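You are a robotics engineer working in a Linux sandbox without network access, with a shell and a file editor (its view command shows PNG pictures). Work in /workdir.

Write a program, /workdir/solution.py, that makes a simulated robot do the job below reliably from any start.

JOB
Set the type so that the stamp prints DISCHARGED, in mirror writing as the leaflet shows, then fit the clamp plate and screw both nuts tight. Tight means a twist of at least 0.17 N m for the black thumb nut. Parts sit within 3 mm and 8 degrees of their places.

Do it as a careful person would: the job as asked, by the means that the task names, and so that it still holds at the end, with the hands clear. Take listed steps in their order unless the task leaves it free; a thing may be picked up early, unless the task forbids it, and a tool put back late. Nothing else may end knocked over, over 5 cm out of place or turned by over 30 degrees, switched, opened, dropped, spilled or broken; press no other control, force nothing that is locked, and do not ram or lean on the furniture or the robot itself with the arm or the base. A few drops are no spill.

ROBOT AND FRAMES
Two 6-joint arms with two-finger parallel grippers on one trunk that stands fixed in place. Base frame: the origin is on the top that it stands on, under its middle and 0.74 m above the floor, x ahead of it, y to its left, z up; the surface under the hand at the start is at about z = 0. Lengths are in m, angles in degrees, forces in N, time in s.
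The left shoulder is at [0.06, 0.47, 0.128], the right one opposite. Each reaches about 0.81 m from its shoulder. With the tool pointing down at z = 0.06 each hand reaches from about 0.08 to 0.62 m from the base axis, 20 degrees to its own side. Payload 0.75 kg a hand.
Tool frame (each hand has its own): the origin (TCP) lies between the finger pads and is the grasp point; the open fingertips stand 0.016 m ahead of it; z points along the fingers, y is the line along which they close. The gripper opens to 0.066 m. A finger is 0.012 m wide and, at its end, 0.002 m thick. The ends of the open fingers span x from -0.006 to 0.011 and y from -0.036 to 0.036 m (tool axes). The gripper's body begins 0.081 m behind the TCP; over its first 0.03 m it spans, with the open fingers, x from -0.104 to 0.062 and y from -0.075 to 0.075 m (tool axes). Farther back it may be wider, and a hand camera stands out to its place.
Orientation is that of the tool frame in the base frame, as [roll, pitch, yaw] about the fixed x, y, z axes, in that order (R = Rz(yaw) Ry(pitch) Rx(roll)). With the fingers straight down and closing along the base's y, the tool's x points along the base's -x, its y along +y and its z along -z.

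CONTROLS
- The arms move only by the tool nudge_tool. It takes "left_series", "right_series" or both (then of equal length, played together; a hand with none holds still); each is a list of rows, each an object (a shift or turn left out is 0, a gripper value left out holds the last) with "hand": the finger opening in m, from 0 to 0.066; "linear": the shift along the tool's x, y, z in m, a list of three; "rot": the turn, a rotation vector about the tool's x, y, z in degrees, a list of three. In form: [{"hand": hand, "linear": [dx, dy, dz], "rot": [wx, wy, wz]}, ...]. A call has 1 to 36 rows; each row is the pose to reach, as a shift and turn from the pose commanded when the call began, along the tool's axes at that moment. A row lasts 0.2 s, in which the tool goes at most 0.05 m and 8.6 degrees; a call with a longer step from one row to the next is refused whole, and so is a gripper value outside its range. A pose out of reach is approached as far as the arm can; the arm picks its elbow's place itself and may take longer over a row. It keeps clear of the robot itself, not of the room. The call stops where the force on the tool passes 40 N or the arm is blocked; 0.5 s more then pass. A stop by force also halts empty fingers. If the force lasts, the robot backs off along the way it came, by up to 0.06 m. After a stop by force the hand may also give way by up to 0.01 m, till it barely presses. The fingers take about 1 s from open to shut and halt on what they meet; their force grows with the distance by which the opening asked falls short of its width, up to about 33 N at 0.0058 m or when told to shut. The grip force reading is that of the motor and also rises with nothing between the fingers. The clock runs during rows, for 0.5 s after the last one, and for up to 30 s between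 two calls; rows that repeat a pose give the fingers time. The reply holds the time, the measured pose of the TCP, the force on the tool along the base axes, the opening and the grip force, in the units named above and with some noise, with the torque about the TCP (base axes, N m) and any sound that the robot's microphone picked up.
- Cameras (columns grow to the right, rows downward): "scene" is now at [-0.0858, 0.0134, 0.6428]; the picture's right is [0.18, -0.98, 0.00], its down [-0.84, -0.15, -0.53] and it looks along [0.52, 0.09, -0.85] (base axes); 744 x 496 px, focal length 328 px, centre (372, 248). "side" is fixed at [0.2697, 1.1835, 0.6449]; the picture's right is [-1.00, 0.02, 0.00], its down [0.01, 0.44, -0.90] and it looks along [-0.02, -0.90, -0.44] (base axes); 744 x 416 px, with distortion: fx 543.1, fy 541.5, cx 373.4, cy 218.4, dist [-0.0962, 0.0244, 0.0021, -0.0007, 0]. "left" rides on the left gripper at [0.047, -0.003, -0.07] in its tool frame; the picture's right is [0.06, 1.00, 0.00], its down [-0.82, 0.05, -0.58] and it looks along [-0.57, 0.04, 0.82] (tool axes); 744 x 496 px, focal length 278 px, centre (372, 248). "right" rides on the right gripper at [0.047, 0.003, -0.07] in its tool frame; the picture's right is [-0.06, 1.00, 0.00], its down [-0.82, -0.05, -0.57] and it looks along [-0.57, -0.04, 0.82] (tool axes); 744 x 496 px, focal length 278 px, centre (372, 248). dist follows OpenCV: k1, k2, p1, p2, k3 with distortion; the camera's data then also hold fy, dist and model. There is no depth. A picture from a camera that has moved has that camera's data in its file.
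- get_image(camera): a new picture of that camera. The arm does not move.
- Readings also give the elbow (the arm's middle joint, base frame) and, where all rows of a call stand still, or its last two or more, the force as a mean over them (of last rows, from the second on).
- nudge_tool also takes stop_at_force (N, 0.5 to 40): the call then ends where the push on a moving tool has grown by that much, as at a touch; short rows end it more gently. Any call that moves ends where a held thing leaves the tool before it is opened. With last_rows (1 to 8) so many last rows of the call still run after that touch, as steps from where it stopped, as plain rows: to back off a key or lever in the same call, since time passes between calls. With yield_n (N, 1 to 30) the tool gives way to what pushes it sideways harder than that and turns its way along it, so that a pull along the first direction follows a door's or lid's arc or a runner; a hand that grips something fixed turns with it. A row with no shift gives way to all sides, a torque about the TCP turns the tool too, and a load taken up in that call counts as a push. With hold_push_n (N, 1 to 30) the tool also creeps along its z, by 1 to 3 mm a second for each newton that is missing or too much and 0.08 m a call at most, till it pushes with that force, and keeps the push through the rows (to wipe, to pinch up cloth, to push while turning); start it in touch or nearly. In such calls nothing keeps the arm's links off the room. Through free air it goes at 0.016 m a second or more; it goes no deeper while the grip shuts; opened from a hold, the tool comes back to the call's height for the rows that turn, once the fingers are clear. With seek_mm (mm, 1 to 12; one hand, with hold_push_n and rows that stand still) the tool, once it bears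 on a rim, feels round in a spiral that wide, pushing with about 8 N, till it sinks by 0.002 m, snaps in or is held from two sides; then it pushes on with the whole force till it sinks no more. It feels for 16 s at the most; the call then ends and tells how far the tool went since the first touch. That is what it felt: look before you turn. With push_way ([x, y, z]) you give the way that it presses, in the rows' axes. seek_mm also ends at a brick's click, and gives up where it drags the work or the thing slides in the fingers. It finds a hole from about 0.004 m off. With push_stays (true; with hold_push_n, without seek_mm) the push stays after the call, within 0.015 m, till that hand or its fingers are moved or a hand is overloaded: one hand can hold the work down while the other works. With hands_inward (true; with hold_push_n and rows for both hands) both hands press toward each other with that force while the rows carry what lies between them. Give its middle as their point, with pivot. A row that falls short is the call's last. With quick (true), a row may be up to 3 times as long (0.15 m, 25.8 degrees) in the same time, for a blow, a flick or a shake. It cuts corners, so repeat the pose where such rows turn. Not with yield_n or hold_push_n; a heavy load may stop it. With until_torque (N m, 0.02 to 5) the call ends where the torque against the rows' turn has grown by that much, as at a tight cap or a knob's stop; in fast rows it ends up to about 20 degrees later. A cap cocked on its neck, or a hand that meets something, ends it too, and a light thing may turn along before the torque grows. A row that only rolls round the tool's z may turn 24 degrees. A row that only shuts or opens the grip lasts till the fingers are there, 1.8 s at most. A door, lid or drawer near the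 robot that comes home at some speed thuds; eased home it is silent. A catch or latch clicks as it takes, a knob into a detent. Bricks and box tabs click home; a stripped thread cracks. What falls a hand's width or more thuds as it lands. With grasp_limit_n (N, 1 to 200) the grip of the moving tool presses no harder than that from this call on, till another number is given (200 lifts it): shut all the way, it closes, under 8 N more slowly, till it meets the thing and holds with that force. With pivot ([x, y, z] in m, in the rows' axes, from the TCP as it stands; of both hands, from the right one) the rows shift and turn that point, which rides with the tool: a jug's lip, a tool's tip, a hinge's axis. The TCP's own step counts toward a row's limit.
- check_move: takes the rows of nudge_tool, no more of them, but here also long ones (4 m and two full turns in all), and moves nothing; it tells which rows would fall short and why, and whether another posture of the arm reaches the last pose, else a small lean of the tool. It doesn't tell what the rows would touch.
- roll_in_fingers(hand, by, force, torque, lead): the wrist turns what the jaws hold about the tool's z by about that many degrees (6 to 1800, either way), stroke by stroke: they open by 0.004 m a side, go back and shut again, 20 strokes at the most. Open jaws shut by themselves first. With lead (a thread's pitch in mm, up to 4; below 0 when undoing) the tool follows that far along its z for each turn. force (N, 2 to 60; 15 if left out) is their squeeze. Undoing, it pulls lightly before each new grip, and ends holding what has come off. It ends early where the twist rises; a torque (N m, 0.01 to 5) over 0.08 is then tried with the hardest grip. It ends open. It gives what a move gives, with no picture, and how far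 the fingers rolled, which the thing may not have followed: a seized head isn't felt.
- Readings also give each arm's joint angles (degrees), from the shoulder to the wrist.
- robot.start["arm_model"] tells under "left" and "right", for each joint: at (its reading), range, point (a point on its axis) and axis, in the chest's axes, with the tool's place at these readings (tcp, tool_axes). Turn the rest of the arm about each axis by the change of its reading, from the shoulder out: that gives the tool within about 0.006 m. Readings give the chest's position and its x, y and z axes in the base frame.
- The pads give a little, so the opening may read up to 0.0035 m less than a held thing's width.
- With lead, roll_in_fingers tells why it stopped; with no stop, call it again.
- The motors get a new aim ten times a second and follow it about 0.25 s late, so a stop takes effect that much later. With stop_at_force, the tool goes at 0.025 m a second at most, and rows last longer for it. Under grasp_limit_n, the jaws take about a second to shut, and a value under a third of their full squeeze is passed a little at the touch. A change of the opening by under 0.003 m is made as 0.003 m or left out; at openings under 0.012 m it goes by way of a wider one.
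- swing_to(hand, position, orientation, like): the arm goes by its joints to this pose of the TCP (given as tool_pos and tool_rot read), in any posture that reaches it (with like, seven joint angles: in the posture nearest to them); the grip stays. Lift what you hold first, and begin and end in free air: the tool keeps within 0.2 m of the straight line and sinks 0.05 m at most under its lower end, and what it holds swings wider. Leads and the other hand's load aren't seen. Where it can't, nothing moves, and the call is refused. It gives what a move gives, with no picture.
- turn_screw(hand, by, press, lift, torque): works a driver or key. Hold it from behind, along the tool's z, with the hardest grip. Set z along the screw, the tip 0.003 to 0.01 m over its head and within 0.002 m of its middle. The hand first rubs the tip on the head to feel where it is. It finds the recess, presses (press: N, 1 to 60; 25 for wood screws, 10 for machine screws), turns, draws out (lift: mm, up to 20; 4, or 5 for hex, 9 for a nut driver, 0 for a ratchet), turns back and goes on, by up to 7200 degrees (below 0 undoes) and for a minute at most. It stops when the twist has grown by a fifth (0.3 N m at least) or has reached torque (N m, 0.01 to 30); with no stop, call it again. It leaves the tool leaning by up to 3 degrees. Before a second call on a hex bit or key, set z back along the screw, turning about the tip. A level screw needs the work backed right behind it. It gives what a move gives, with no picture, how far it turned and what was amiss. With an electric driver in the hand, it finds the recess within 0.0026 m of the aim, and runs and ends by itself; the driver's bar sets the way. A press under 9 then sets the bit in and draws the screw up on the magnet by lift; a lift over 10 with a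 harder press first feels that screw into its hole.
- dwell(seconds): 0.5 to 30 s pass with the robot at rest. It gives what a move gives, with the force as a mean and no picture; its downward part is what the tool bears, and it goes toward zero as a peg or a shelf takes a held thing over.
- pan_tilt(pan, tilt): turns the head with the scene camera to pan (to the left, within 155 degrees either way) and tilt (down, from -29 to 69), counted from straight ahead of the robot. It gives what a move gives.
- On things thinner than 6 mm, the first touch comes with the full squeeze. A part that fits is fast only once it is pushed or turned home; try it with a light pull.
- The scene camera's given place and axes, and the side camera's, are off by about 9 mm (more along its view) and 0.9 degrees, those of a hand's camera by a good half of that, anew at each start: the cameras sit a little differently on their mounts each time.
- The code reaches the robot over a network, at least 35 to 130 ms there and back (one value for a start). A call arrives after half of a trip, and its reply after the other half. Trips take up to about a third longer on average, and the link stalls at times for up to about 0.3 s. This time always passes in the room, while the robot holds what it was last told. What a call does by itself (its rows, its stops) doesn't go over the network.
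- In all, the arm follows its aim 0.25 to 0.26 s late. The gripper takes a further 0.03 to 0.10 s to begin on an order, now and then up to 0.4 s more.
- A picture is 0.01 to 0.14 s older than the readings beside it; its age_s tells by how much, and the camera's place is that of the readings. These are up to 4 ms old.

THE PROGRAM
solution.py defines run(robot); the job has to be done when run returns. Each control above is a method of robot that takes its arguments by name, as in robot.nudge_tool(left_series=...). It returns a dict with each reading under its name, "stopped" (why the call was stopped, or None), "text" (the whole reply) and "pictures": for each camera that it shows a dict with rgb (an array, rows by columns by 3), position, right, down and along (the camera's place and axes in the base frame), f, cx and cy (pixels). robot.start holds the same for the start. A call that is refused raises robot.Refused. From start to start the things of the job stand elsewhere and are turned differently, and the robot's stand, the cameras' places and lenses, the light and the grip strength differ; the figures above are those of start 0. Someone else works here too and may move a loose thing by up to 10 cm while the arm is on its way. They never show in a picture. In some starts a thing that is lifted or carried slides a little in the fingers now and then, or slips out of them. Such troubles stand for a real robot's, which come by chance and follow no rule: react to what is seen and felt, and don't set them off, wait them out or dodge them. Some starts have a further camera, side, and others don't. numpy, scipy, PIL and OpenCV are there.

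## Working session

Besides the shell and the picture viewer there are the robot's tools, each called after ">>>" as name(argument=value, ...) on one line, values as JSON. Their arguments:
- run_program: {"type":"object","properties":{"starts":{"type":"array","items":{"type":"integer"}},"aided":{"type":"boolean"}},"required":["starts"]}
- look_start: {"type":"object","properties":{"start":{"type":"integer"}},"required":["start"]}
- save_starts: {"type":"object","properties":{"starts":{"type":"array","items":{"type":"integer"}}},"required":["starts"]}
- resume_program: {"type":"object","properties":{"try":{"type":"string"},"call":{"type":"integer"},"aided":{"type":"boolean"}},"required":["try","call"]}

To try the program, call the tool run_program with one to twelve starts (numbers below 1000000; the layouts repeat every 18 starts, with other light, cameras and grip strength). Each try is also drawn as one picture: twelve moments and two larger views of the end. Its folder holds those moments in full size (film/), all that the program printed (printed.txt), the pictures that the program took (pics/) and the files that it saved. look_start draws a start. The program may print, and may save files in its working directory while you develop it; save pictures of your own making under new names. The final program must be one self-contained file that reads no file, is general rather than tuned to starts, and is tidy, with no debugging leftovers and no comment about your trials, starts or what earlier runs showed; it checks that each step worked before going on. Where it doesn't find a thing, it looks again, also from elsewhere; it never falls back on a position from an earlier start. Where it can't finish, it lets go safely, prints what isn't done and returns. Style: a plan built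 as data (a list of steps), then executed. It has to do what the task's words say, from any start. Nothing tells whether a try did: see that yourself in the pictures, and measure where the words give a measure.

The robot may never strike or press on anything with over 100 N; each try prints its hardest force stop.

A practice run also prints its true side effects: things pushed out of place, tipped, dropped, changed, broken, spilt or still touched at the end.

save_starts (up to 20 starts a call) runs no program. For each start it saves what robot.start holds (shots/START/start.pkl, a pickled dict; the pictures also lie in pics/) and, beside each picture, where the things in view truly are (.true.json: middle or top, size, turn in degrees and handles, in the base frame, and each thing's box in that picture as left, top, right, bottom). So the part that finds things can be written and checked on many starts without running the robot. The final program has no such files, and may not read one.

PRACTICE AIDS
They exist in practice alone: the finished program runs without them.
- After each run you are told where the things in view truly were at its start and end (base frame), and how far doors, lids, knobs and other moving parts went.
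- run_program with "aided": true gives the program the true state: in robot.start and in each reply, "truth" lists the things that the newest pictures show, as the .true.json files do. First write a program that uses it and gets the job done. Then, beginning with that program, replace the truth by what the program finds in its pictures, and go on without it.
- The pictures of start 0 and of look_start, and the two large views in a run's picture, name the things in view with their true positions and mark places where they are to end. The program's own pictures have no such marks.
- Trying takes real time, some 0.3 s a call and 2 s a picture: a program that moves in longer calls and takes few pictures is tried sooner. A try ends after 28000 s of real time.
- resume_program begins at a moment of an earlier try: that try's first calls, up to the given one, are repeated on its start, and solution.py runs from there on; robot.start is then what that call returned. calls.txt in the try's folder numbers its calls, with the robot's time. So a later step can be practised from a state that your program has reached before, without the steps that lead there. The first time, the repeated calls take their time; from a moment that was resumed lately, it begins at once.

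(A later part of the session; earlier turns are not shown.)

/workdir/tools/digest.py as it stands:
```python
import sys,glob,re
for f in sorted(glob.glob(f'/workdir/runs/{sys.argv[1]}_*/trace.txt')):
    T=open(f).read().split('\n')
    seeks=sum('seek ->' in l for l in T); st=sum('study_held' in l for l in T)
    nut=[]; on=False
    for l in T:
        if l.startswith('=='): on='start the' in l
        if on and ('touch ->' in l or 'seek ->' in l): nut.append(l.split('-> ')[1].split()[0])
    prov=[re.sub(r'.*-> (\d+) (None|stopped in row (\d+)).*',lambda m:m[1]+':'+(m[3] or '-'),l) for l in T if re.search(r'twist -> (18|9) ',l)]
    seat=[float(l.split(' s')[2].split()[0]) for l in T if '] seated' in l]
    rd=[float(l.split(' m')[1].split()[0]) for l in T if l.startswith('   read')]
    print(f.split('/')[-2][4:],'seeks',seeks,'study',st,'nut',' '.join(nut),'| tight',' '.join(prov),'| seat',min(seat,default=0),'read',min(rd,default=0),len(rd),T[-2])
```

```bash
cd /workdir && ls && wc -l parts/* src/*.py && cat solution.py && OMP_NUM_THREADS=1 python tools/digest.py 029 | cut -c1-260 | head -120
```

```text
parts
pics
runs
shots
solution.py
src
start0
tools
v
   103 parts/a_geometry.py
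   261 parts/b_vision.py
   389 parts/c_arm.py
   298 parts/d_find.py
   112 parts/e_grips.py
   521 parts/f_job.py
    39 parts/g_run.py
    45 src/arm0.py
   146 src/dev.py
    37 src/kin0.py
  1723 src/stamp.py
   144 src/vis0.py
     3 src/wrapper.py
  3821 total
import sys; sys.path.insert(0,'/workdir/src')
import dev,stamp
def run(robot): dev.main(robot,stamp.plan(),5)
start20 seeks 0 study 0 nut -1.8 -1.6 | tight 18:- 18:7 9:3 18:16 18:6 9:3 | seat 0.56 read 0.69 10 cpu 61 rss 469
start28 seeks 1 study 2 nut -2.1 0.9 -2.5 | tight 18:14 18:- 9:13 18:11 18:11 9:9 | seat 0.45 read 0.73 10 cpu 64 rss 468
start30 seeks 1 study 1 nut 0.7 -2.1 -1.6 | tight 18:18 18:6 9:3 18:- 18:10 9:7 | seat 0.5 read 0.63 10 cpu 63 rss 462
start32 seeks 2 study 0 nut -2.7 -2.1 | tight 18:13 18:5 9:- 18:6 18:6 9:3 18:- 18:- 9:- 18:18 18:10 9:5 | seat 0.48 read 0.59 10 cpu 60 rss 463
start33 seeks 0 study 0 nut -1.7 -2.2 | tight 18:- 18:19 9:4 18:- 18:- 9:18 | seat 0.53 read 0.68 10 cpu 59 rss 464
start34 seeks 0 study 2 nut -1.8 -1.9 | tight 18:- 18:- 9:18 18:- 18:- 9:4 | seat 0.53 read 0.61 10 cpu 339 rss 456
```

```bash
cd /workdir && cat parts/a_geometry.py parts/b_vision.py
```

```text
"""Sets the stamp's type to DISCHARGED, fits the clamp plate and screws both nuts tight.

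Lengths are in mm. Poses are 4 x 4 matrices in the board frame: its origin lies on the table under the
middle of the holder, x points to the leaflet, y along the holder to the robot's left, z up.
The arms' readings are some degrees off, so each arm first calibrates itself against the board's edges
with its own camera. Every loose part is then found, taken and placed by what the hand cameras show.
"""
import copy
import functools
import itertools

import cv2
import numpy as np
from numpy.linalg import inv, norm
from scipy.spatial.transform import Rotation

WORD = "DISCHARGED"
SIDES = ("left", "right")

BOARD_TOP = 10.0
BOARD_X, BOARD_Y = (-115.0, 155.0), 330.0
POCKETS = [(x, s * y) for x in (45, -55) for y in (180, 235, 290) for s in (1, -1)]
SLOT_PITCH, SLOT_FLOOR, SLOT_RIM = 13.48, 72.0, 80.2
STUD_Y, COLLAR_TOP, PLATE_TOP, STUD_TOP = 98.0, 81.2, 86.2, 95.0
FINGER_TIP = 15.25
DOWN = np.diag([-1.0, 1.0, -1.0, 1.0])


class Failed(Exception):
    """A step, or one attempt at it, did not work."""


# ---------------------------------------------------------------- poses

def shift(x=0.0, y=0.0, z=0.0):
    pose = np.eye(4)
    pose[:3, 3] = x, y, z
    return pose


def exp6(twist):
    """The pose for a shift and a rotation vector."""
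    pose = shift(*twist[:3])
    pose[:3, :3] = cv2.Rodrigues(np.array(twist[3:], float))[0]
    return pose


def log6(pose):
    return np.r_[pose[:3, 3], Rotation.from_matrix(pose[:3, :3]).as_rotvec()]


def turn(x=0.0, y=0.0, z=0.0):
    """The pose for a rotation vector in degrees."""
    return exp6(np.radians([0, 0, 0, x, y, z]))


def hanging(x, y, z, yaw=0.0, pitch=0.0):
    """A tool pose with the fingers down. At yaw 0 the camera is on the robot's side, at -90 on its left."""
    return shift(x, y, z) @ turn(z=yaw) @ DOWN @ turn(y=pitch)


def frame(origin, axes):
    pose = shift(*origin)
    pose[:3, :3] = Rotation.from_matrix(np.transpose(axes)).as_matrix()
    return pose


def apply(pose, points):
    return np.asarray(points, float) @ pose[:3, :3].T + pose[:3, 3]


def skew(v):
    return np.array([[0, -v[2], v[1]], [v[2], 0, -v[0]], [-v[1], v[0], 0]])


def adjoint(pose):
    """Carries a twist from the pose's own frame into the frame that it is given in."""
    carry = np.kron(np.eye(2), pose[:3, :3])
    carry[:3, 3:] = skew(pose[:3, 3]) @ pose[:3, :3]
    return carry


def spread(mm, degrees):
    """A covariance of twists from standard deviations, one for all three axes or one for each."""
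    return np.diag(np.r_[np.ones(3) * mm, np.ones(3) * np.radians(degrees)] ** 2)


def heading(pose, axis=0):
    return np.degrees(np.arctan2(pose[1, axis], pose[0, axis]))


def lean(pose):
    """The angle in degrees between the pose's z and the vertical."""
    return np.degrees(np.arccos(np.clip(pose[2, 2], -1, 1)))


def apart(pose, other):
    """How far two poses are apart, a degree counting like 1.75 mm."""
    return norm(log6(inv(pose) @ other) * (1, 1, 1, 100, 100, 100))


def wrap(degrees, period=360):
    return (degrees + period / 2) % period - period / 2


# ---------------------------------------------------------------- edge models and pictures

def box(x, y, z, paint=1):
    return [min(x), min(y), min(z), max(x), max(y), max(z), paint]


def line(start, end, count):
    """Sample points and their tangents along a straight edge."""
    start, end = np.array(start, float), np.array(end, float)
    points = start + (end - start) * (np.arange(count)[:, None] + 0.5) / count
    return np.c_[points, np.tile((end - start) / norm(end - start), (count, 1))]


def ring(x, y, z, radius, count=12):
    angle = np.arange(count) * 2 * np.pi / count
    cos, sin = np.cos(angle), np.sin(angle)
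    return np.c_[x + radius * cos, y + radius * sin, z + 0 * cos, -sin, cos, 0 * cos]


def hidden(boxes, eye, points):
    """Which of the points lie behind one of the boxes."""
    ray = eye - points
    ray = np.where(abs(ray) < 1e-6, 1e-6, ray)[:, None]
    near = (boxes[:, :3] + 0.05 - points[:, None]) / ray
    far = (boxes[:, 3:6] - 0.05 - points[:, None]) / ray
    enter, leave = np.minimum(near, far).max(2), np.maximum(near, far).min(2)
    return ((enter < leave) & (leave > 0) & (enter < 1)).any(1)


class Solid:
    """A thing made of boxes, with sample points on its creases, its paint borders and further curves."""

    def __init__(self, boxes, curves=(), step=3.0):
        self.boxes = np.array(boxes, float).reshape(-1, 7)
        samples = np.vstack([self.creases(step), *curves])
        self.points, self.tangents = samples[:, :3], samples[:, 3:]

    def creases(self, step):
        samples = [np.zeros((0, 6))]
        for corners, axis, i, j in itertools.product(self.boxes, range(3), (0, 3), (0, 3)):
            start = np.roll([corners[axis], corners[(axis + 1) % 3 + i], corners[(axis + 2) % 3 + j]], axis)
            length = corners[axis + 3] - corners[axis]
            if length > 1.3 * step:
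                count = int(length / (step if length < 200 else 2 * step))
                samples.append(line(start, start + np.eye(3)[axis] * length, count))
        samples = np.vstack(samples)
        u, v = (0.3 * np.roll(samples[:, 3:], k, 1) for k in (1, 2))
        around = [samples[:, None, :3] + (a * u + b * v)[:, None] for a in (1, -1) for b in (1, -1)]
        paints = np.sort([(((p > self.boxes[:, :3]) & (p < self.boxes[:, 3:6])).all(2) * self.boxes[:, 6])
                          .max(1, initial=0) for p in around], 0)
        filled = (paints > 0).sum(0)
        samples = samples[(filled % 2 == 1) | ((filled == 2) & (paints[2] != paints[3]))]
        return samples[np.unique(np.round(samples[:, :3] / 0.8), axis=0, return_index=True)[1]]


def holder_boxes():
    return ([box((-20.7, 20.7), (-111.8, 111.8), (56, 66), 3), box((-18.8, 18.8), (-109.7, 109.7), (66, 71.8), 5)]
            + [box((s * 11.8, s * 15.6), (-70, 70), (71.8, SLOT_RIM), 4) for s in (1, -1)]
            + [box((-11.8, 11.8), k * SLOT_PITCH + np.array([-0.65, 0.65]), (71.8, 79.8), 6) for k in range(-5, 6)])


def board_boxes():
    boxes = [box(BOARD_X, (-BOARD_Y, BOARD_Y), (0, 9.9)), box((-107.5, 147.5), (-322.5, 322.5), (9, BOARD_TOP), 2)]
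    for (x, y), s in itertools.product(POCKETS, (1, -1)):
        boxes += [box((x + s * 11.9, x + s * 14.6), (y - 9.1, y + 9.1), (10, 13)),
                  box((x - 11.9, x + 11.9), (y + s * 6.4, y + s * 9.1), (10, 13))]
    for s in (1, -1):
        boxes += [box((-29.8, 29.8), (s * 73.2, s * 116.7), (10, 56)),
                  box((-21.7, 21.7), (s * 112.7, s * 116.7), (56, 63.7)),
                  box((21.7, 29.8), (s * 73.2, s * 116.7), (56, 63.7)),
                  box((-21.7, -29.8), (s * 73.2, s * 116.7), (56, 63.7))]
    return boxes


def finger_solid(opening):
    """The outline of both fingers as their own camera sees it, in the tool frame."""
    edges = (((9.64, 4.01, 10), (14.05, 13.78, -12), 12), ((8, 0, FINGER_TIP), (-1, 0, FINGER_TIP), 8),
             ((-3.11, 0.49, 10), (-23.13, 6.07, -45), 20))
    return Solid([], [line(*((x, s * (y + opening / 2), z) for x, y, z in ends), count)
                      for *ends, count in edges for s in (1, -1)])


STUD_RINGS = [ring(0, s * STUD_Y, z, r) for s in (1, -1) for z, r in ((COLLAR_TOP, 7.9), (STUD_TOP, 2))]
HOLDER = Solid(holder_boxes(), STUD_RINGS, step=2)
BOARD = Solid(board_boxes() + holder_boxes(), STUD_RINGS)
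FINGER_SHADE = [(8.6, 0, FINGER_TIP), (9, 1.7, FINGER_TIP), (16.3, 19, -23.5), (16.5, 30, -28), (17, 160, -28),
                (-60, 160, -70), (-36, 6, -70), (-23, 5.5, -45), (-1.2, 0, FINGER_TIP)]


class View:
    """A picture with its camera's pose."""

    def __init__(self, rgb, focal, pose):
        self.rgb, self.focal, self.pose = rgb, focal, pose
        self.size = np.array(rgb.shape[1::-1])
        self.free = np.ones(rgb.shape[:2], np.uint8)
        smooth = cv2.GaussianBlur(rgb.astype(np.float32), (0, 0), 0.7)
        vivid = 2 * smooth - smooth.mean(2, keepdims=True)
        self.gradient = [cv2.Sobel(vivid, -1, 1 - k, k, ksize=1) / 2 for k in (0, 1)]
        self.edge_maps, self.layers = {}, None

    def project(self, points):
        return self.pixels(apply(inv(self.pose), points))

    def pixels(self, local):
        return local[..., :2] / np.maximum(local[..., 2:], 1) * self.focal + (self.size - 1) / 2

    def on_level(self, pixel, z):
        """The point at height z that a pixel shows."""
        ray = self.pose[:3, :3] @ np.r_[pixel - (self.size - 1) / 2, self.focal]
        return self.pose[:3, 3] + ray * (z - self.pose[2, 3]) / min(ray[2], -1e-3)

    def shows(self, pixels):
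        inside = ((pixels > 4) & (pixels < self.size - 5)).all(-1)
        column, row = np.moveaxis(np.clip(pixels, 0, self.size - 1).astype(int), -1, 0)
        return inside & (self.free[row, column] > 0)

    def cover(self, outline, margin=4):
        """Leaves the polygon out of all later measurements."""
        corners = [np.round(outline).astype(np.int32)]
        cv2.fillPoly(self.free, corners, 0)
        cv2.polylines(self.free, corners, True, 0, 2 * margin)

    def without(self, parts):
        """This view with the parts left out."""
        view = copy.copy(self)
        view.free = self.free.copy()
        for part in parts:
            if (apply(inv(self.pose), part.corners)[:, 2] > 5).all():
                view.cover(cv2.convexHull(np.float32(self.project(part.corners)))[:, 0], 3)
        return view

    def edges(self, solid, pose):
        """The solid's visible edge samples: their points, pixels and normals in the picture."""
        to_camera = inv(self.pose) @ pose
        local = apply(to_camera, solid.points)
        pixels = self.pixels(local)
        along = self.pixels(local + solid.tangents @ to_camera[:3, :3].T) - pixels
        length = norm(along, axis=1)
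        keep = np.flatnonzero((local[:, 2] > 20) & self.shows(pixels) & (length * local[:, 2] > 0.3 * self.focal))
        keep = keep[~hidden(solid.boxes, inv(to_camera)[:3, 3], solid.points[keep])]
        normals = along[keep, ::-1] / length[keep, None] * (1, -1)
        cells = np.round(np.c_[pixels[keep] / 2, abs(normals[:, 0]) * 1.5]) @ (4096, 4, 1)
        apart = np.unique(cells, return_index=True)[1]
        return solid.points[keep[apart]], pixels[keep[apart]], normals[apart]

    def peaks(self, pixels, normals, reach):
        """Offsets and weights of the strongest edges that cross each normal."""
        step = 0.5 if reach < 8 else 1.0
        offsets = np.arange(-reach, reach + 0.01, step)
        tangents = normals[:, ::-1] * (-1, 1)
        grid = (pixels[:, None, None] + offsets[:, None, None] * normals[:, None, None]
                + np.arange(-2, 3)[:, None] * tangents[:, None, None]).astype(np.float32)
        gx, gy = (cv2.remap(g, grid.reshape(len(pixels), -1, 2), None, cv2.INTER_LINEAR)
                  .reshape(len(pixels), -1, 5, 3).mean(2) for g in self.gradient)
        across, along = (np.sqrt(((gx * d[:, :1, None] + gy * d[:, 1:, None]) ** 2).mean(2))
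                         for d in (normals, tangents))
        before, here, after = across[:, :-2], across[:, 1:-1], across[:, 2:]
        strength = np.maximum(here - 1.5 * along[:, 1:-1], 0) * ((here > before) & (here >= after))
        place = offsets[1:-1] + step / 2 * (before - after) / np.minimum(before - 2 * here + after, -1e-6)
        best = np.argsort(-strength, 1)[:, :4]
        strength, place = (np.take_along_axis(a, best, 1) for a in (strength, place))
        weight = strength ** 2 / (strength ** 2 + 36) * np.sqrt(strength / (strength[:, :1] + 1e-6))
        return np.where(strength > 0, place, 0), weight

    def edge_map(self, blur):
        """How much of an edge there is near each pixel, for eight directions."""
        if blur not in self.edge_maps:
            gx, gy = self.gradient
            xx, xy, yy = (gx * gx).mean(2), (gx * gy).mean(2), (gy * gy).mean(2)
            maps = []
            for angle in np.arange(8) * np.pi / 8:
                cos, sin = np.float32([np.cos(angle), np.sin(angle)])
                across = np.maximum(xx * cos * cos + 2 * xy * cos * sin + yy * sin * sin, 0)
                edge = np.maximum(np.sqrt(across) - 1.5 * np.sqrt(np.maximum(xx + yy - across, 0)), 0) ** 2
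                edge = edge / (edge + 36) * self.free
                maps.append(cv2.GaussianBlur(edge, (0, 0), blur) - cv2.GaussianBlur(edge, (0, 0), 4 * blur))
            self.edge_maps[blur] = np.array(maps)
        return self.edge_maps[blur]


def scan(solid, view, pose, moves, blur=2):
    """The best of the poses move @ pose by the edges under the solid's outline, with its score."""
    points, _, normals = view.edges(solid, pose)
    if len(points) < 10:
        return -1.0, pose
    some = slice(None, None, 1 + len(points) // 300)
    direction = np.round(np.arctan2(normals[some, 1], normals[some, 0]) / np.pi * 8).astype(int) % 8
    to_camera = (inv(view.pose) @ moves @ pose).astype(np.float32)
    local = points[some].astype(np.float32) @ to_camera[:, :3, :3].transpose(0, 2, 1) + to_camera[:, None, :3, 3]
    pixels = np.clip(view.pixels(local) + 0.5, 0, view.size - 1).astype(int)
    scores = view.edge_map(blur)[direction, pixels[..., 1], pixels[..., 0]].mean(1)
    return scores.max(), moves[scores.argmax()] @ pose


def shifts(*ranges):
    """All shifts of a grid, as an array of poses."""
    grid = np.stack(np.meshgrid(*ranges), -1).reshape(-1, 3)
    moves = np.tile(np.eye(4), (len(grid), 1, 1))
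    moves[:, :3, 3] = grid
    return moves


WIDE = ((16, 6), (12, 4), (8, 3), (4, 1.5), (3, 0.8), (3, 0.6))
NEAR, FINE = WIDE[2:], WIDE[3:]


def fit(sightings, pose, covariance, stages=NEAR, expected=None):
    """Moves a pose till the edges of each (solid, view) lie on those in the picture.

    Gives the pose, the share of edges that were found, and the information that the pictures hold on it.
    """
    expected = pose if expected is None else expected
    prior = inv(covariance)
    for reach, sigma in stages:
        rows = []
        for solid, view in sightings:
            points, pixels, normals = view.edges(solid, pose)
            if len(points):
                to_camera = inv(view.pose) @ pose
                local = apply(to_camera, points)
                slope = np.c_[normals, -(normals * local[:, :2]).sum(1) / local[:, 2]] * view.focal / local[:, 2:]
                slope = slope @ to_camera[:3, :3]
                rows.append((np.c_[slope, np.cross(points, slope)], *view.peaks(pixels, normals, reach)))
        if sum(len(row[0]) for row in rows) < 10:
            return pose, 0.0, np.zeros((6, 6))
        jacobian, places, weights = (np.vstack(column) for column in zip(*rows))
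        twist, pull = np.zeros(6), prior @ log6(inv(pose) @ expected)
        for _ in range(8):
            match = weights * np.exp(-0.5 * ((places - (jacobian @ twist)[:, None]) / sigma) ** 2)
            match /= match.sum(1, keepdims=True) + 0.15
            found, trust = match.sum(1), 0.1 / sigma ** 2
            information = trust * jacobian.T @ (jacobian * found[:, None])
            twist = np.linalg.solve(information + prior, trust * jacobian.T @ (match * places).sum(1) + pull)
        pose = pose @ exp6(twist)
    return pose, found.mean(), information


def lock_board(view):
    """Finds the board in a hand camera's picture whose pose may be several degrees off."""
    def about_camera(move):
        return view.pose @ move @ inv(view.pose)

    angles = np.arange(-9, 9.1, 0.5)
    moves = about_camera(np.array([turn(x, y) for x in angles for y in angles]))
    guesses = [scan(BOARD, view, about_camera(shift(z=z) @ turn(z=roll)), moves)
               for roll in range(-6, 7, 2) for z in (-18, 0, 18)]
    guesses.sort(key=lambda guess: -guess[0])
    return max((fit([(BOARD, view)], guess, spread(40, 6), WIDE) for _, guess in guesses[:4]), key=lambda f: f[1])


def board_in_scene(picture):
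    """The board's pose in the robot's base frame from the scene camera, with its score."""
    camera = frame(1000 * np.array(picture["position"]), [picture[k] for k in ("right", "down", "along")])
    view = View(picture["rgb"], picture["f"], camera)
    moves = shifts(np.arange(-150, 151, 5), np.arange(-150, 151, 5), 0)
    guesses = [scan(BOARD, view, shift(260, 20) @ turn(z=yaw), moves) for yaw in range(-24, 25, 2)]
    guesses.sort(key=lambda guess: -guess[0])
    return max((fit([(BOARD, view)], guess, spread(10, 1)) for _, guess in guesses[:3]), key=lambda f: f[1])[:2]
```

```bash
cd /workdir && cat parts/c_arm.py
```

```text
# ---------------------------------------------------------------- one arm

JOINTS = [0, 1, 3, 4, 5, 6]
CAMERA_NOISE = spread((0.4, 0.4, 0.6), (0.2, 0.2, 0.12))
JOINT_NOISE = np.radians([0.12, 0.2, 0.2, 0.15, 0.15, 0.2])
TRAVEL_Z = 150.0


class Arm:
    """An arm with its camera. The true tool pose is base @ chain(readings + offsets)."""

    def __init__(self, robot, side):
        self.robot, self.side = robot, side
        model, chest = robot.start["arm_model"][side], np.array(robot.start["chest position"])
        self.rest = np.radians(model["at"])[JOINTS]
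        self.limits = np.radians(model["range"])[JOINTS].T
        self.pivots = 1000 * (np.array(model["point"])[JOINTS] + chest)
        self.axes = np.array([axis / norm(axis) for axis in np.array(model["axis"])[JOINTS]])
        self.rest_pose = frame(1000 * (model["tcp"] + chest), model["tool_axes"])
        self.base, self.offsets = np.eye(4), np.zeros(6)
        self.handedness = np.sign(self.chain(self.rest)[1][5, 5])
        self.read(robot.start)
        picture = robot.start["pictures"][side]
        camera = frame(1000 * np.array(picture["position"]), [picture[k] for k in ("right", "down", "along")])
        self.mount = inv(self.chain(self.q)[0]) @ camera
        self.mount_prior = self.mount, inv(spread(6, 0.7))
        self.base_prior = self.base
        self.sightings, self.finger_sightings = [], []
        self.lag, self.known_reach = np.zeros((2, 6)), {}
        self.lose_command()

    # kinematics

    def chain(self, q):
        """The tool pose for these joint angles, and each joint's twist in the tool frame."""
        pose, twists = np.eye(4), []
        for axis, pivot, angle in zip(self.axes, self.pivots, q - self.rest):
            direction = pose[:3, :3] @ axis
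            twists.append(np.r_[skew(apply(pose, pivot)) @ direction, direction])
            joint = exp6(np.r_[0, 0, 0, axis * angle])
            joint[:3, 3] = pivot - joint[:3, :3] @ pivot
            pose = pose @ joint
        pose = pose @ self.rest_pose
        return pose, adjoint(inv(pose)) @ np.transpose(twists)

    def unchain(self, pose, q):
        """The joint angles near q for a tool pose, or None."""
        for _ in range(25):
            reached, jacobian = self.chain(q)
            step = np.linalg.lstsq(jacobian, log6(inv(reached) @ pose), rcond=None)[0]
            q = q + step * min(1.0, 0.4 / (abs(step).max() + 1e-12))
            if abs(step).max() < 1e-5:
                return q
        return None

    def tool_at(self, q):
        return self.base @ self.chain(q + self.offsets)[0]

    @property
    def tool(self):
        return self.tool_at(self.q)

    @property
    def shoulder(self):
        return apply(self.base, self.pivots[1])

    def solve(self, pose, margin=4.0):
        """The joint readings for a tool pose with the elbow up and bent, or None."""
        local = inv(self.base) @ pose
        way = local[:3, 3] - 200 * local[:3, 2] - self.pivots[1]
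        if norm(way) > 598:
            return None
        seed = np.array([np.arctan2(way[1], way[0]) * self.axes[0, 2], 0.3, 1.4, 0, 1.3, 0])
        seed[5] = log6(inv(self.chain(seed)[0]) @ local)[5] * self.handedness
        q = self.unchain(local, seed)
        if q is None:
            return None
        q = wrap(q - self.offsets, 2 * np.pi)
        inside = (q > self.limits[0] + np.radians(margin)) & (q < self.limits[1] - np.radians(margin))
        return q if inside.all() and abs(q[3]) < 1.9 and q[4] > 0.2 else None

    # moving

    def read(self, reply):
        def reading(name):
            return np.array(reply[f"{self.side}_{name}"], float)

        pose = shift(*1000 * reading("tool_pos"))
        pose[:3, :3] = Rotation.from_euler("xyz", reading("tool_rot"), degrees=True).as_matrix()
        angles = np.radians(reading("joint angles"))[JOINTS]
        finer = self.unchain(pose, angles)
        self.q = finer if finer is not None and abs(finer - angles).max() < 0.01 else angles
        self.opening = 1000 * float(reading("gripper_width"))
        self.force = self.base[:3, :3] @ reading("wrist_force")
        self.reply = reply
        return reply

    def aim_for(self, q, ways=0):
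        """The command that brings the joints to q against weight and friction, each moving up (1) or down (-1)."""
        reach = norm((self.chain(q)[0][:3, 3] - self.pivots[1])[:2]) / 1000
        hang = np.radians([0, 2.3 * reach - 0.1, 0.55, 0, 0, 0]) + self.lag.mean(0)
        friction = np.radians([0.3, 0.1 + 1.4 * reach, 0.5, 0.18, 0.2, 0.38]) + (self.lag[0] - self.lag[1]) / 2
        return np.clip(q - hang + ways * np.maximum(friction, 0), self.limits[0] + 0.01, self.limits[1] - 0.01)

    def synchronise(self):
        """Commands the last aim outright, in free air, so that the rows' origin is known."""
        orientation = Rotation.from_matrix(self.command[:3, :3]).as_euler("xyz", degrees=True)
        try:
            self.read(self.robot.swing_to(hand=self.side, position=(self.command[:3, 3] / 1000).tolist(),
                                          orientation=orientation.tolist(),
                                          like=np.insert(np.degrees(self.aim), 2, 0).tolist()))
            self.adrift = False
        except self.robot.Refused:
            pass

    def lose_command(self):
        """Guesses the commanded pose after a call in which the robot chose it."""
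        self.aim = self.aim_for(self.q)
        self.command, self.adrift = self.chain(self.aim)[0], True

    def relax(self):
        """Ends a push, so that the tool stays where it is when it lets go."""
        self.lose_command()
        self.synchronise()

    def rows(self, aims):
        rows, last = [], np.zeros(3)
        for aim in aims:
            step = log6(inv(self.command) @ self.chain(aim)[0])
            other_way = step[3:] * (1 - 2 * np.pi / (norm(step[3:]) + 1e-9))
            last = min(step[3:], other_way, key=lambda rotation: norm(rotation - last))
            rows.append({"linear": (step[:3] / 1000).tolist(), "rot": np.degrees(last).tolist()})
        return rows

    def play(self, aims, opening=None, **options):
        """Sends joint commands as rows. Gives why the robot stopped, or None."""
        for first in range(0, len(aims), 36):
            rows = self.rows(aims[first:first + 36])
            if opening is not None:
                rows[0]["hand"] = float(np.clip(opening, 0, 66)) / 1000
            stopped = self.read(self.robot.nudge_tool(**{f"{self.side}_series": rows}, **options))["stopped"]
            self.aim = aims[first:first + 36][-1]
            self.command = self.chain(self.aim)[0]
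            if stopped or "hold_push_n" in options:
                self.lose_command()
                return stopped
        return None

    def path(self, start, end, step):
        """Joint readings from start to end, the tool going evenly in height and in distance from the shoulder."""
        first, last = self.tool_at(start), self.tool_at(end)
        ends = np.array([first[:3, 3], last[:3, 3]]) - self.shoulder
        radii = norm(ends[:, :2], axis=1)
        bearings = np.unwrap(np.arctan2(ends[:, 1], ends[:, 0]))
        length = norm([np.diff(radii), np.diff(ends[:, 2]), np.diff(bearings) * radii.max()])
        rotation = log6(inv(first) @ last) * (0, 0, 0, 1, 1, 1)
        direct = norm(rotation) < 1.4 and abs(end - start)[5] < 2.6
        swing = norm(rotation) if direct else abs(end - start)[[0, 3, 5]].sum()
        count = int(max(length / step, swing / np.radians(min(step, 6)))) + 1
        readings = [start]
        for share in np.arange(1, count + 1) / count:
            q = start + (end - start) * share
            radius, bearing, height = (np.interp(share, (0, 1), v) for v in (radii, bearings, ends[:, 2]))
            pose = first @ exp6(rotation * share) if direct else self.tool_at(q)
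            pose[:3, 3] = self.shoulder + (radius * np.cos(bearing), radius * np.sin(bearing), height)
            exact = self.unchain(inv(self.base) @ pose, readings[-1] + self.offsets)
            readings.append(q if exact is None else exact - self.offsets)
        return readings[1:]

    def follow(self, readings, opening=None, **options):
        """Leads the joints through these readings, each commanded ahead by its friction."""
        aims = [self.aim_for(q, np.clip((q - before) * len(readings) / np.radians(0.08), -1, 1))
                for before, q in zip([self.q] + readings, readings)]
        if opening is not None:
            aims += aims[-1:] * (2 + int(abs(opening - self.opening) / 12) - len(aims))
        return self.play(aims, opening, **options)

    def route(self, poses, step):
        readings = [self.q]
        for pose in poses:
            q = self.solve(pose, margin=-1)
            if q is None:
                raise Failed(f"a pose is out of the {self.side} arm's reach")
            readings += self.path(readings[-1], q, step)
        return readings[1:]

    def move(self, *poses, step=25.0, opening=None):
        """Moves through free air, through each of the poses."""
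        readings = [self.q] + self.route(poses, step)
        stopped = self.follow(readings[1:], opening)
        if stopped or norm(self.tool[:3, 3] - poses[-1][:3, 3]) > 20:
            self.lose_command()
            raise Failed(f"the {self.side} arm did not get through: {stopped}")
        if self.adrift:
            self.synchronise()
        else:
            self.learn_lag(readings[-1], readings[-1] - readings[-2], 0.15)

    def learn_lag(self, goal, change, rate):
        """Follows load and friction by where the joints came to rest, on their way down and on their way up."""
        share = np.array([change < 0, change > 0]) + 0.4 * np.array([change > 0, change < 0])
        step = rate * share * (abs(change) > 2e-4) * np.clip(self.q - goal, -0.02, 0.02)
        self.lag = np.clip(self.lag + step, -0.01, 0.01)

    def lower(self, pose, step=3.0, force=14):
        """Moves slowly to a pose at which something may be touched. Gives how far above it the tool is."""
        self.follow(self.route([pose], step), stop_at_force=force)
        return self.tool[2, 3] - pose[2, 3]

    def sink(self, z):
        """Lowers the tool to this height straight from where it has come to rest. Gives how far above it the tool is."""
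        return self.lower(shift(z=z - self.tool[2, 3]) @ self.tool, step=2)

    def touch(self, z):
        """Lowers the tool till what it holds bears on something at about this height. Gives how far above it that is."""
        pose = shift(z=z - self.tool[2, 3]) @ self.tool
        for depth in (2, 3.5, 5, 6.5, 8):
            if self.lower(shift(z=-depth) @ pose, step=2, force=10) > 2.6 or self.adrift or self.force[2] > 6:
                break
        return self.tool[2, 3] - z

    def seek(self, width, push):
        """Feels round in a spiral, pushing down. Gives whether the held part sank or could not be moved aside."""
        before, down = self.tool, inv(self.base @ self.command)[:3, :3] @ (0, 0, -1)
        self.play([self.aim] * 3, hold_push_n=push, seek_mm=width, push_way=down.tolist())
        way = (self.tool - before)[:3, 3]
        self.relax()
        return way[2] < -1.3 or norm(way[:2]) < 1.5

    def over(self, pose):
        """A reachable pose above this one, high enough to pass over everything, with the tool hanging straighter."""
        tilt, outward = np.cross(pose[:3, 2], (0, 0, -1)), np.cross(pose[:3, 3] - self.shoulder, (0, 0, 1))
        straighten = tilt / (norm(tilt) + 1e-9) * (180 - lean(pose))
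        shares = (1, 0.7, 0.35, 0) if lean(pose) < 155 else (0, 1)
        for stretch, share, roll in itertools.product((0, 8, 16), shares, (0, 12, -12, 30, -30)):
            leaning = turn(*outward / norm(outward) * stretch) @ turn(*straighten * share)
            above = shift(*pose[:2, 3], max(pose[2, 3], TRAVEL_Z)) @ leaning @ shift(*-pose[:3, 3]) @ pose @ turn(z=roll)
            if self.solve(above, margin=1) is not None:
                return above
        return None

    def clear_of_robot(self, pose):
        """Whether the gripper keeps its distance from the arm's own foot and from the scene camera's post."""
        body = apply(inv(self.base) @ pose, BODY_POINTS)
        from_foot = np.hypot(norm((body - self.pivots[1])[:, :2], axis=1), 2 * np.maximum(body[:, 2] - 90, 0))
        return (from_foot.min() > 94 and norm(body[:, :2], axis=1).min() > 40
                and norm((pose[:3, 3] - self.shoulder)[:2]) > 125)

    def reaches(self, pose):
        """Whether the tool can come down to this pose from above."""
        key = (pose[:3] * (50, 50, 50, 0.5)).round().astype(int).tobytes()
        if key not in self.known_reach:
            self.known_reach[key] = (self.clear_of_robot(pose) and self.solve(pose) is not None
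                                     and self.solve(shift(z=55) @ pose, 2) is not None and self.over(pose) is not None)
        return self.known_reach[key]

    def vias(self, pose):
        """The poses by which the tool gets to this one."""
        here = self.tool
        if apart(here, pose) < 30:
            return [pose]
        overs = [self.over(end) for end in (here, pose)]
        return [above for above in overs if above is not None] + [pose]

    def travel(self, pose, opening=None):
        self.move(*self.vias(pose), opening=opening)

    def allows(self, *poses):
        """Whether the robot would go there by way of these poses without coming too near itself."""
        readings = self.route(self.vias(poses[0]) + list(poses[1:]), 40)
        rows = self.rows(readings[::-1 - len(readings) // 30][::-1])
        return "every row is in reach" in self.robot.check_move(**{f"{self.side}_series": rows})["text"]

    def settle(self, pose, mm=(0.5, 0.5, 1.0), degrees=1.0, point=(0, 0, 0), tries=8):
        """Brings a point of the tool within these tolerances of where the pose has it, moving few joints."""
        weights = 1 / np.sqrt(np.diag(spread(mm, degrees)))
        goal = pose @ shift(*point)
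        for attempt in range(tries + 1):
            error = weights * log6(inv(self.tool @ shift(*point)) @ goal)
            if abs(error).max() < 1 or attempt == tries:
                return abs(error).max() < 1
            jacobian = weights[:, None] * (adjoint(inv(shift(*point))) @ self.chain(self.q + self.offsets)[1])
            choices = []
            for moving in list(itertools.product((False, True), repeat=6))[1:]:
                part = jacobian * moving
                change = np.linalg.lstsq(part, error, rcond=1e-6)[0]
                choices.append((norm(error - part @ change) ** 2 + 0.2 * norm(part * JOINT_NOISE) ** 2, change))
            change = min(choices, key=lambda choice: choice[0])[1]
            wanted = self.q + change
            if self.play([self.aim_for(wanted, np.sign(np.round(change, 6)))] * 2):
                raise Failed(f"the {self.side} arm was stopped")
            self.learn_lag(wanted, change, 0.3)

    def grip(self, opening, **options):
        """Moves only the fingers."""
        self.play([self.aim] * 4, opening, **options)
        return self.opening

    def roll(self, q):
        """The last joint's angle in degrees, counted about the tool's z."""
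        return np.degrees(q[5]) * self.handedness

    def twist(self, roll, step=8.4, **options):
        """Turns the last joint alone to this roll. Gives why the robot stopped, or None."""
        degrees = roll - self.roll(self.q)
        change, count = np.eye(6)[5] * np.radians(degrees) * self.handedness, int(abs(degrees) / step) + 1
        return self.play([self.aim + change * k / count for k in range(1, count + 1)], **options)

    # looking

    def snap(self):
        picture = self.robot.get_image(camera=self.side)["pictures"][self.side]
        view = View(picture["rgb"], picture["f"], self.tool @ self.mount)
        view.q, view.opening = self.q, self.opening
        return view

    def place(self, view, parts=(), lost=False):
        """Masks the fingers and corrects the view's pose, and the calibration, by the board's edges."""
        tool = self.tool_at(view.q)
        view.pose = tool @ self.mount
        for s in (1, -1):
            view.cover(view.project(apply(tool, (FINGER_SHADE + np.array([0, view.opening / 2, 0])) * (1, s, 1))))
        carry = adjoint(view.pose)
        if lost:
            board, view.score, information = lock_board(view)
        else:
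            jacobian = self.camera_jacobian(view.q)[1]
            doubt = carry @ (jacobian @ self.covariance @ jacobian.T + CAMERA_NOISE) @ carry.T
            board, view.score, information = fit([(BOARD, view.without(parts))], np.eye(4), 2 * doubt,
                                                 WIDE if len(self.sightings) < 8 else NEAR)
        if view.score > 0.5:
            view.pose = inv(board) @ view.pose
            information = inv(inv(carry.T @ information @ carry + 1e-4 * np.eye(6)) + CAMERA_NOISE)
            self.sightings.append((view.q, view.pose, information))
            self.calibrate()
        view.tool = view.pose @ inv(self.mount)
        return view

    def camera_jacobian(self, q):
        """The camera's pose and its twists for changes of the base, the joint offsets and the mount."""
        pose, twists = self.chain(q + self.offsets)
        jacobian = np.c_[adjoint(inv(pose @ self.mount)), adjoint(inv(self.mount)) @ twists, np.eye(6)]
        return self.base @ pose @ self.mount, jacobian

    def calibrate(self):
        """Fits base, joint offsets and camera mount to all camera poses that were measured."""
        prior, self.known_reach = np.zeros((18, 18)), {}
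        prior[:6, :6], prior[12:, 12:] = inv(spread((20, 20, 8), (0.7, 0.7, 1.5))), self.mount_prior[1]
        prior[6:12, 6:12] = np.eye(6) / np.radians(2.5) ** 2
        for lenience in (1e6, 1e4, 400, 50, 12, 12) if len(self.sightings) < 10 else (12,):
            total = prior.copy()
            pull = prior @ np.r_[log6(inv(self.base) @ self.base_prior), -self.offsets,
                                 log6(inv(self.mount) @ self.mount_prior[0])]
            for q, camera, information in self.sightings[:30] + self.sightings[30:][-60:]:
                model, jacobian = self.camera_jacobian(q)
                miss = log6(inv(model) @ camera)
                weighted = jacobian.T @ information / (1 + miss @ information @ miss / lenience)
                total += weighted @ jacobian
                pull += weighted @ miss
            self.covariance = inv(total)
            change = self.covariance @ pull
            self.base, self.mount = self.base @ exp6(change[:6]), self.mount @ exp6(change[12:])
            self.offsets = self.offsets + change[6:12]

    def between_jaws(self, view):
        """The view in the tool frame, with all that lies between the jaws in sight."""
        inner = copy.copy(view)
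        inner.pose, inner.free, inner.edge_maps = self.mount, view.free.copy(), {}
        room = list(itertools.product((-14, 14), (-view.opening / 2 - 1.5, view.opening / 2 + 1.5), (-8, 40)))
        cv2.fillConvexPoly(inner.free, cv2.convexHull(inner.project(room).astype(np.int32)), 1)
        return inner

    def see_fingers(self, views):
        """Measures the camera's mount by the fingers' dark outline in pictures with one opening."""
        brightest = np.max([view.rgb for view in views], 0)
        outline = View(np.minimum(brightest.mean(2, keepdims=True), 130).repeat(3, 2), views[0].focal,
                       self.finger_sightings[0][1].pose if self.finger_sightings else self.mount)
        fingers = finger_solid(views[0].opening)
        self.finger_sightings.append((fingers, outline))
        guess = scan(fingers, outline, np.eye(4), shifts(*[np.arange(-16, 16.1, 1.3)] * 3))[1]
        carry = adjoint(outline.pose)
        tool, score, information = fit(self.finger_sightings, guess, carry @ spread(6, 0.7) @ carry.T,
                                       expected=np.eye(4))
        if score > 0.6:
            self.mount = inv(tool) @ outline.pose
            self.mount_prior = self.mount, carry.T @ information @ carry + inv(spread(6, 0.7))
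        return score > 0.6
```

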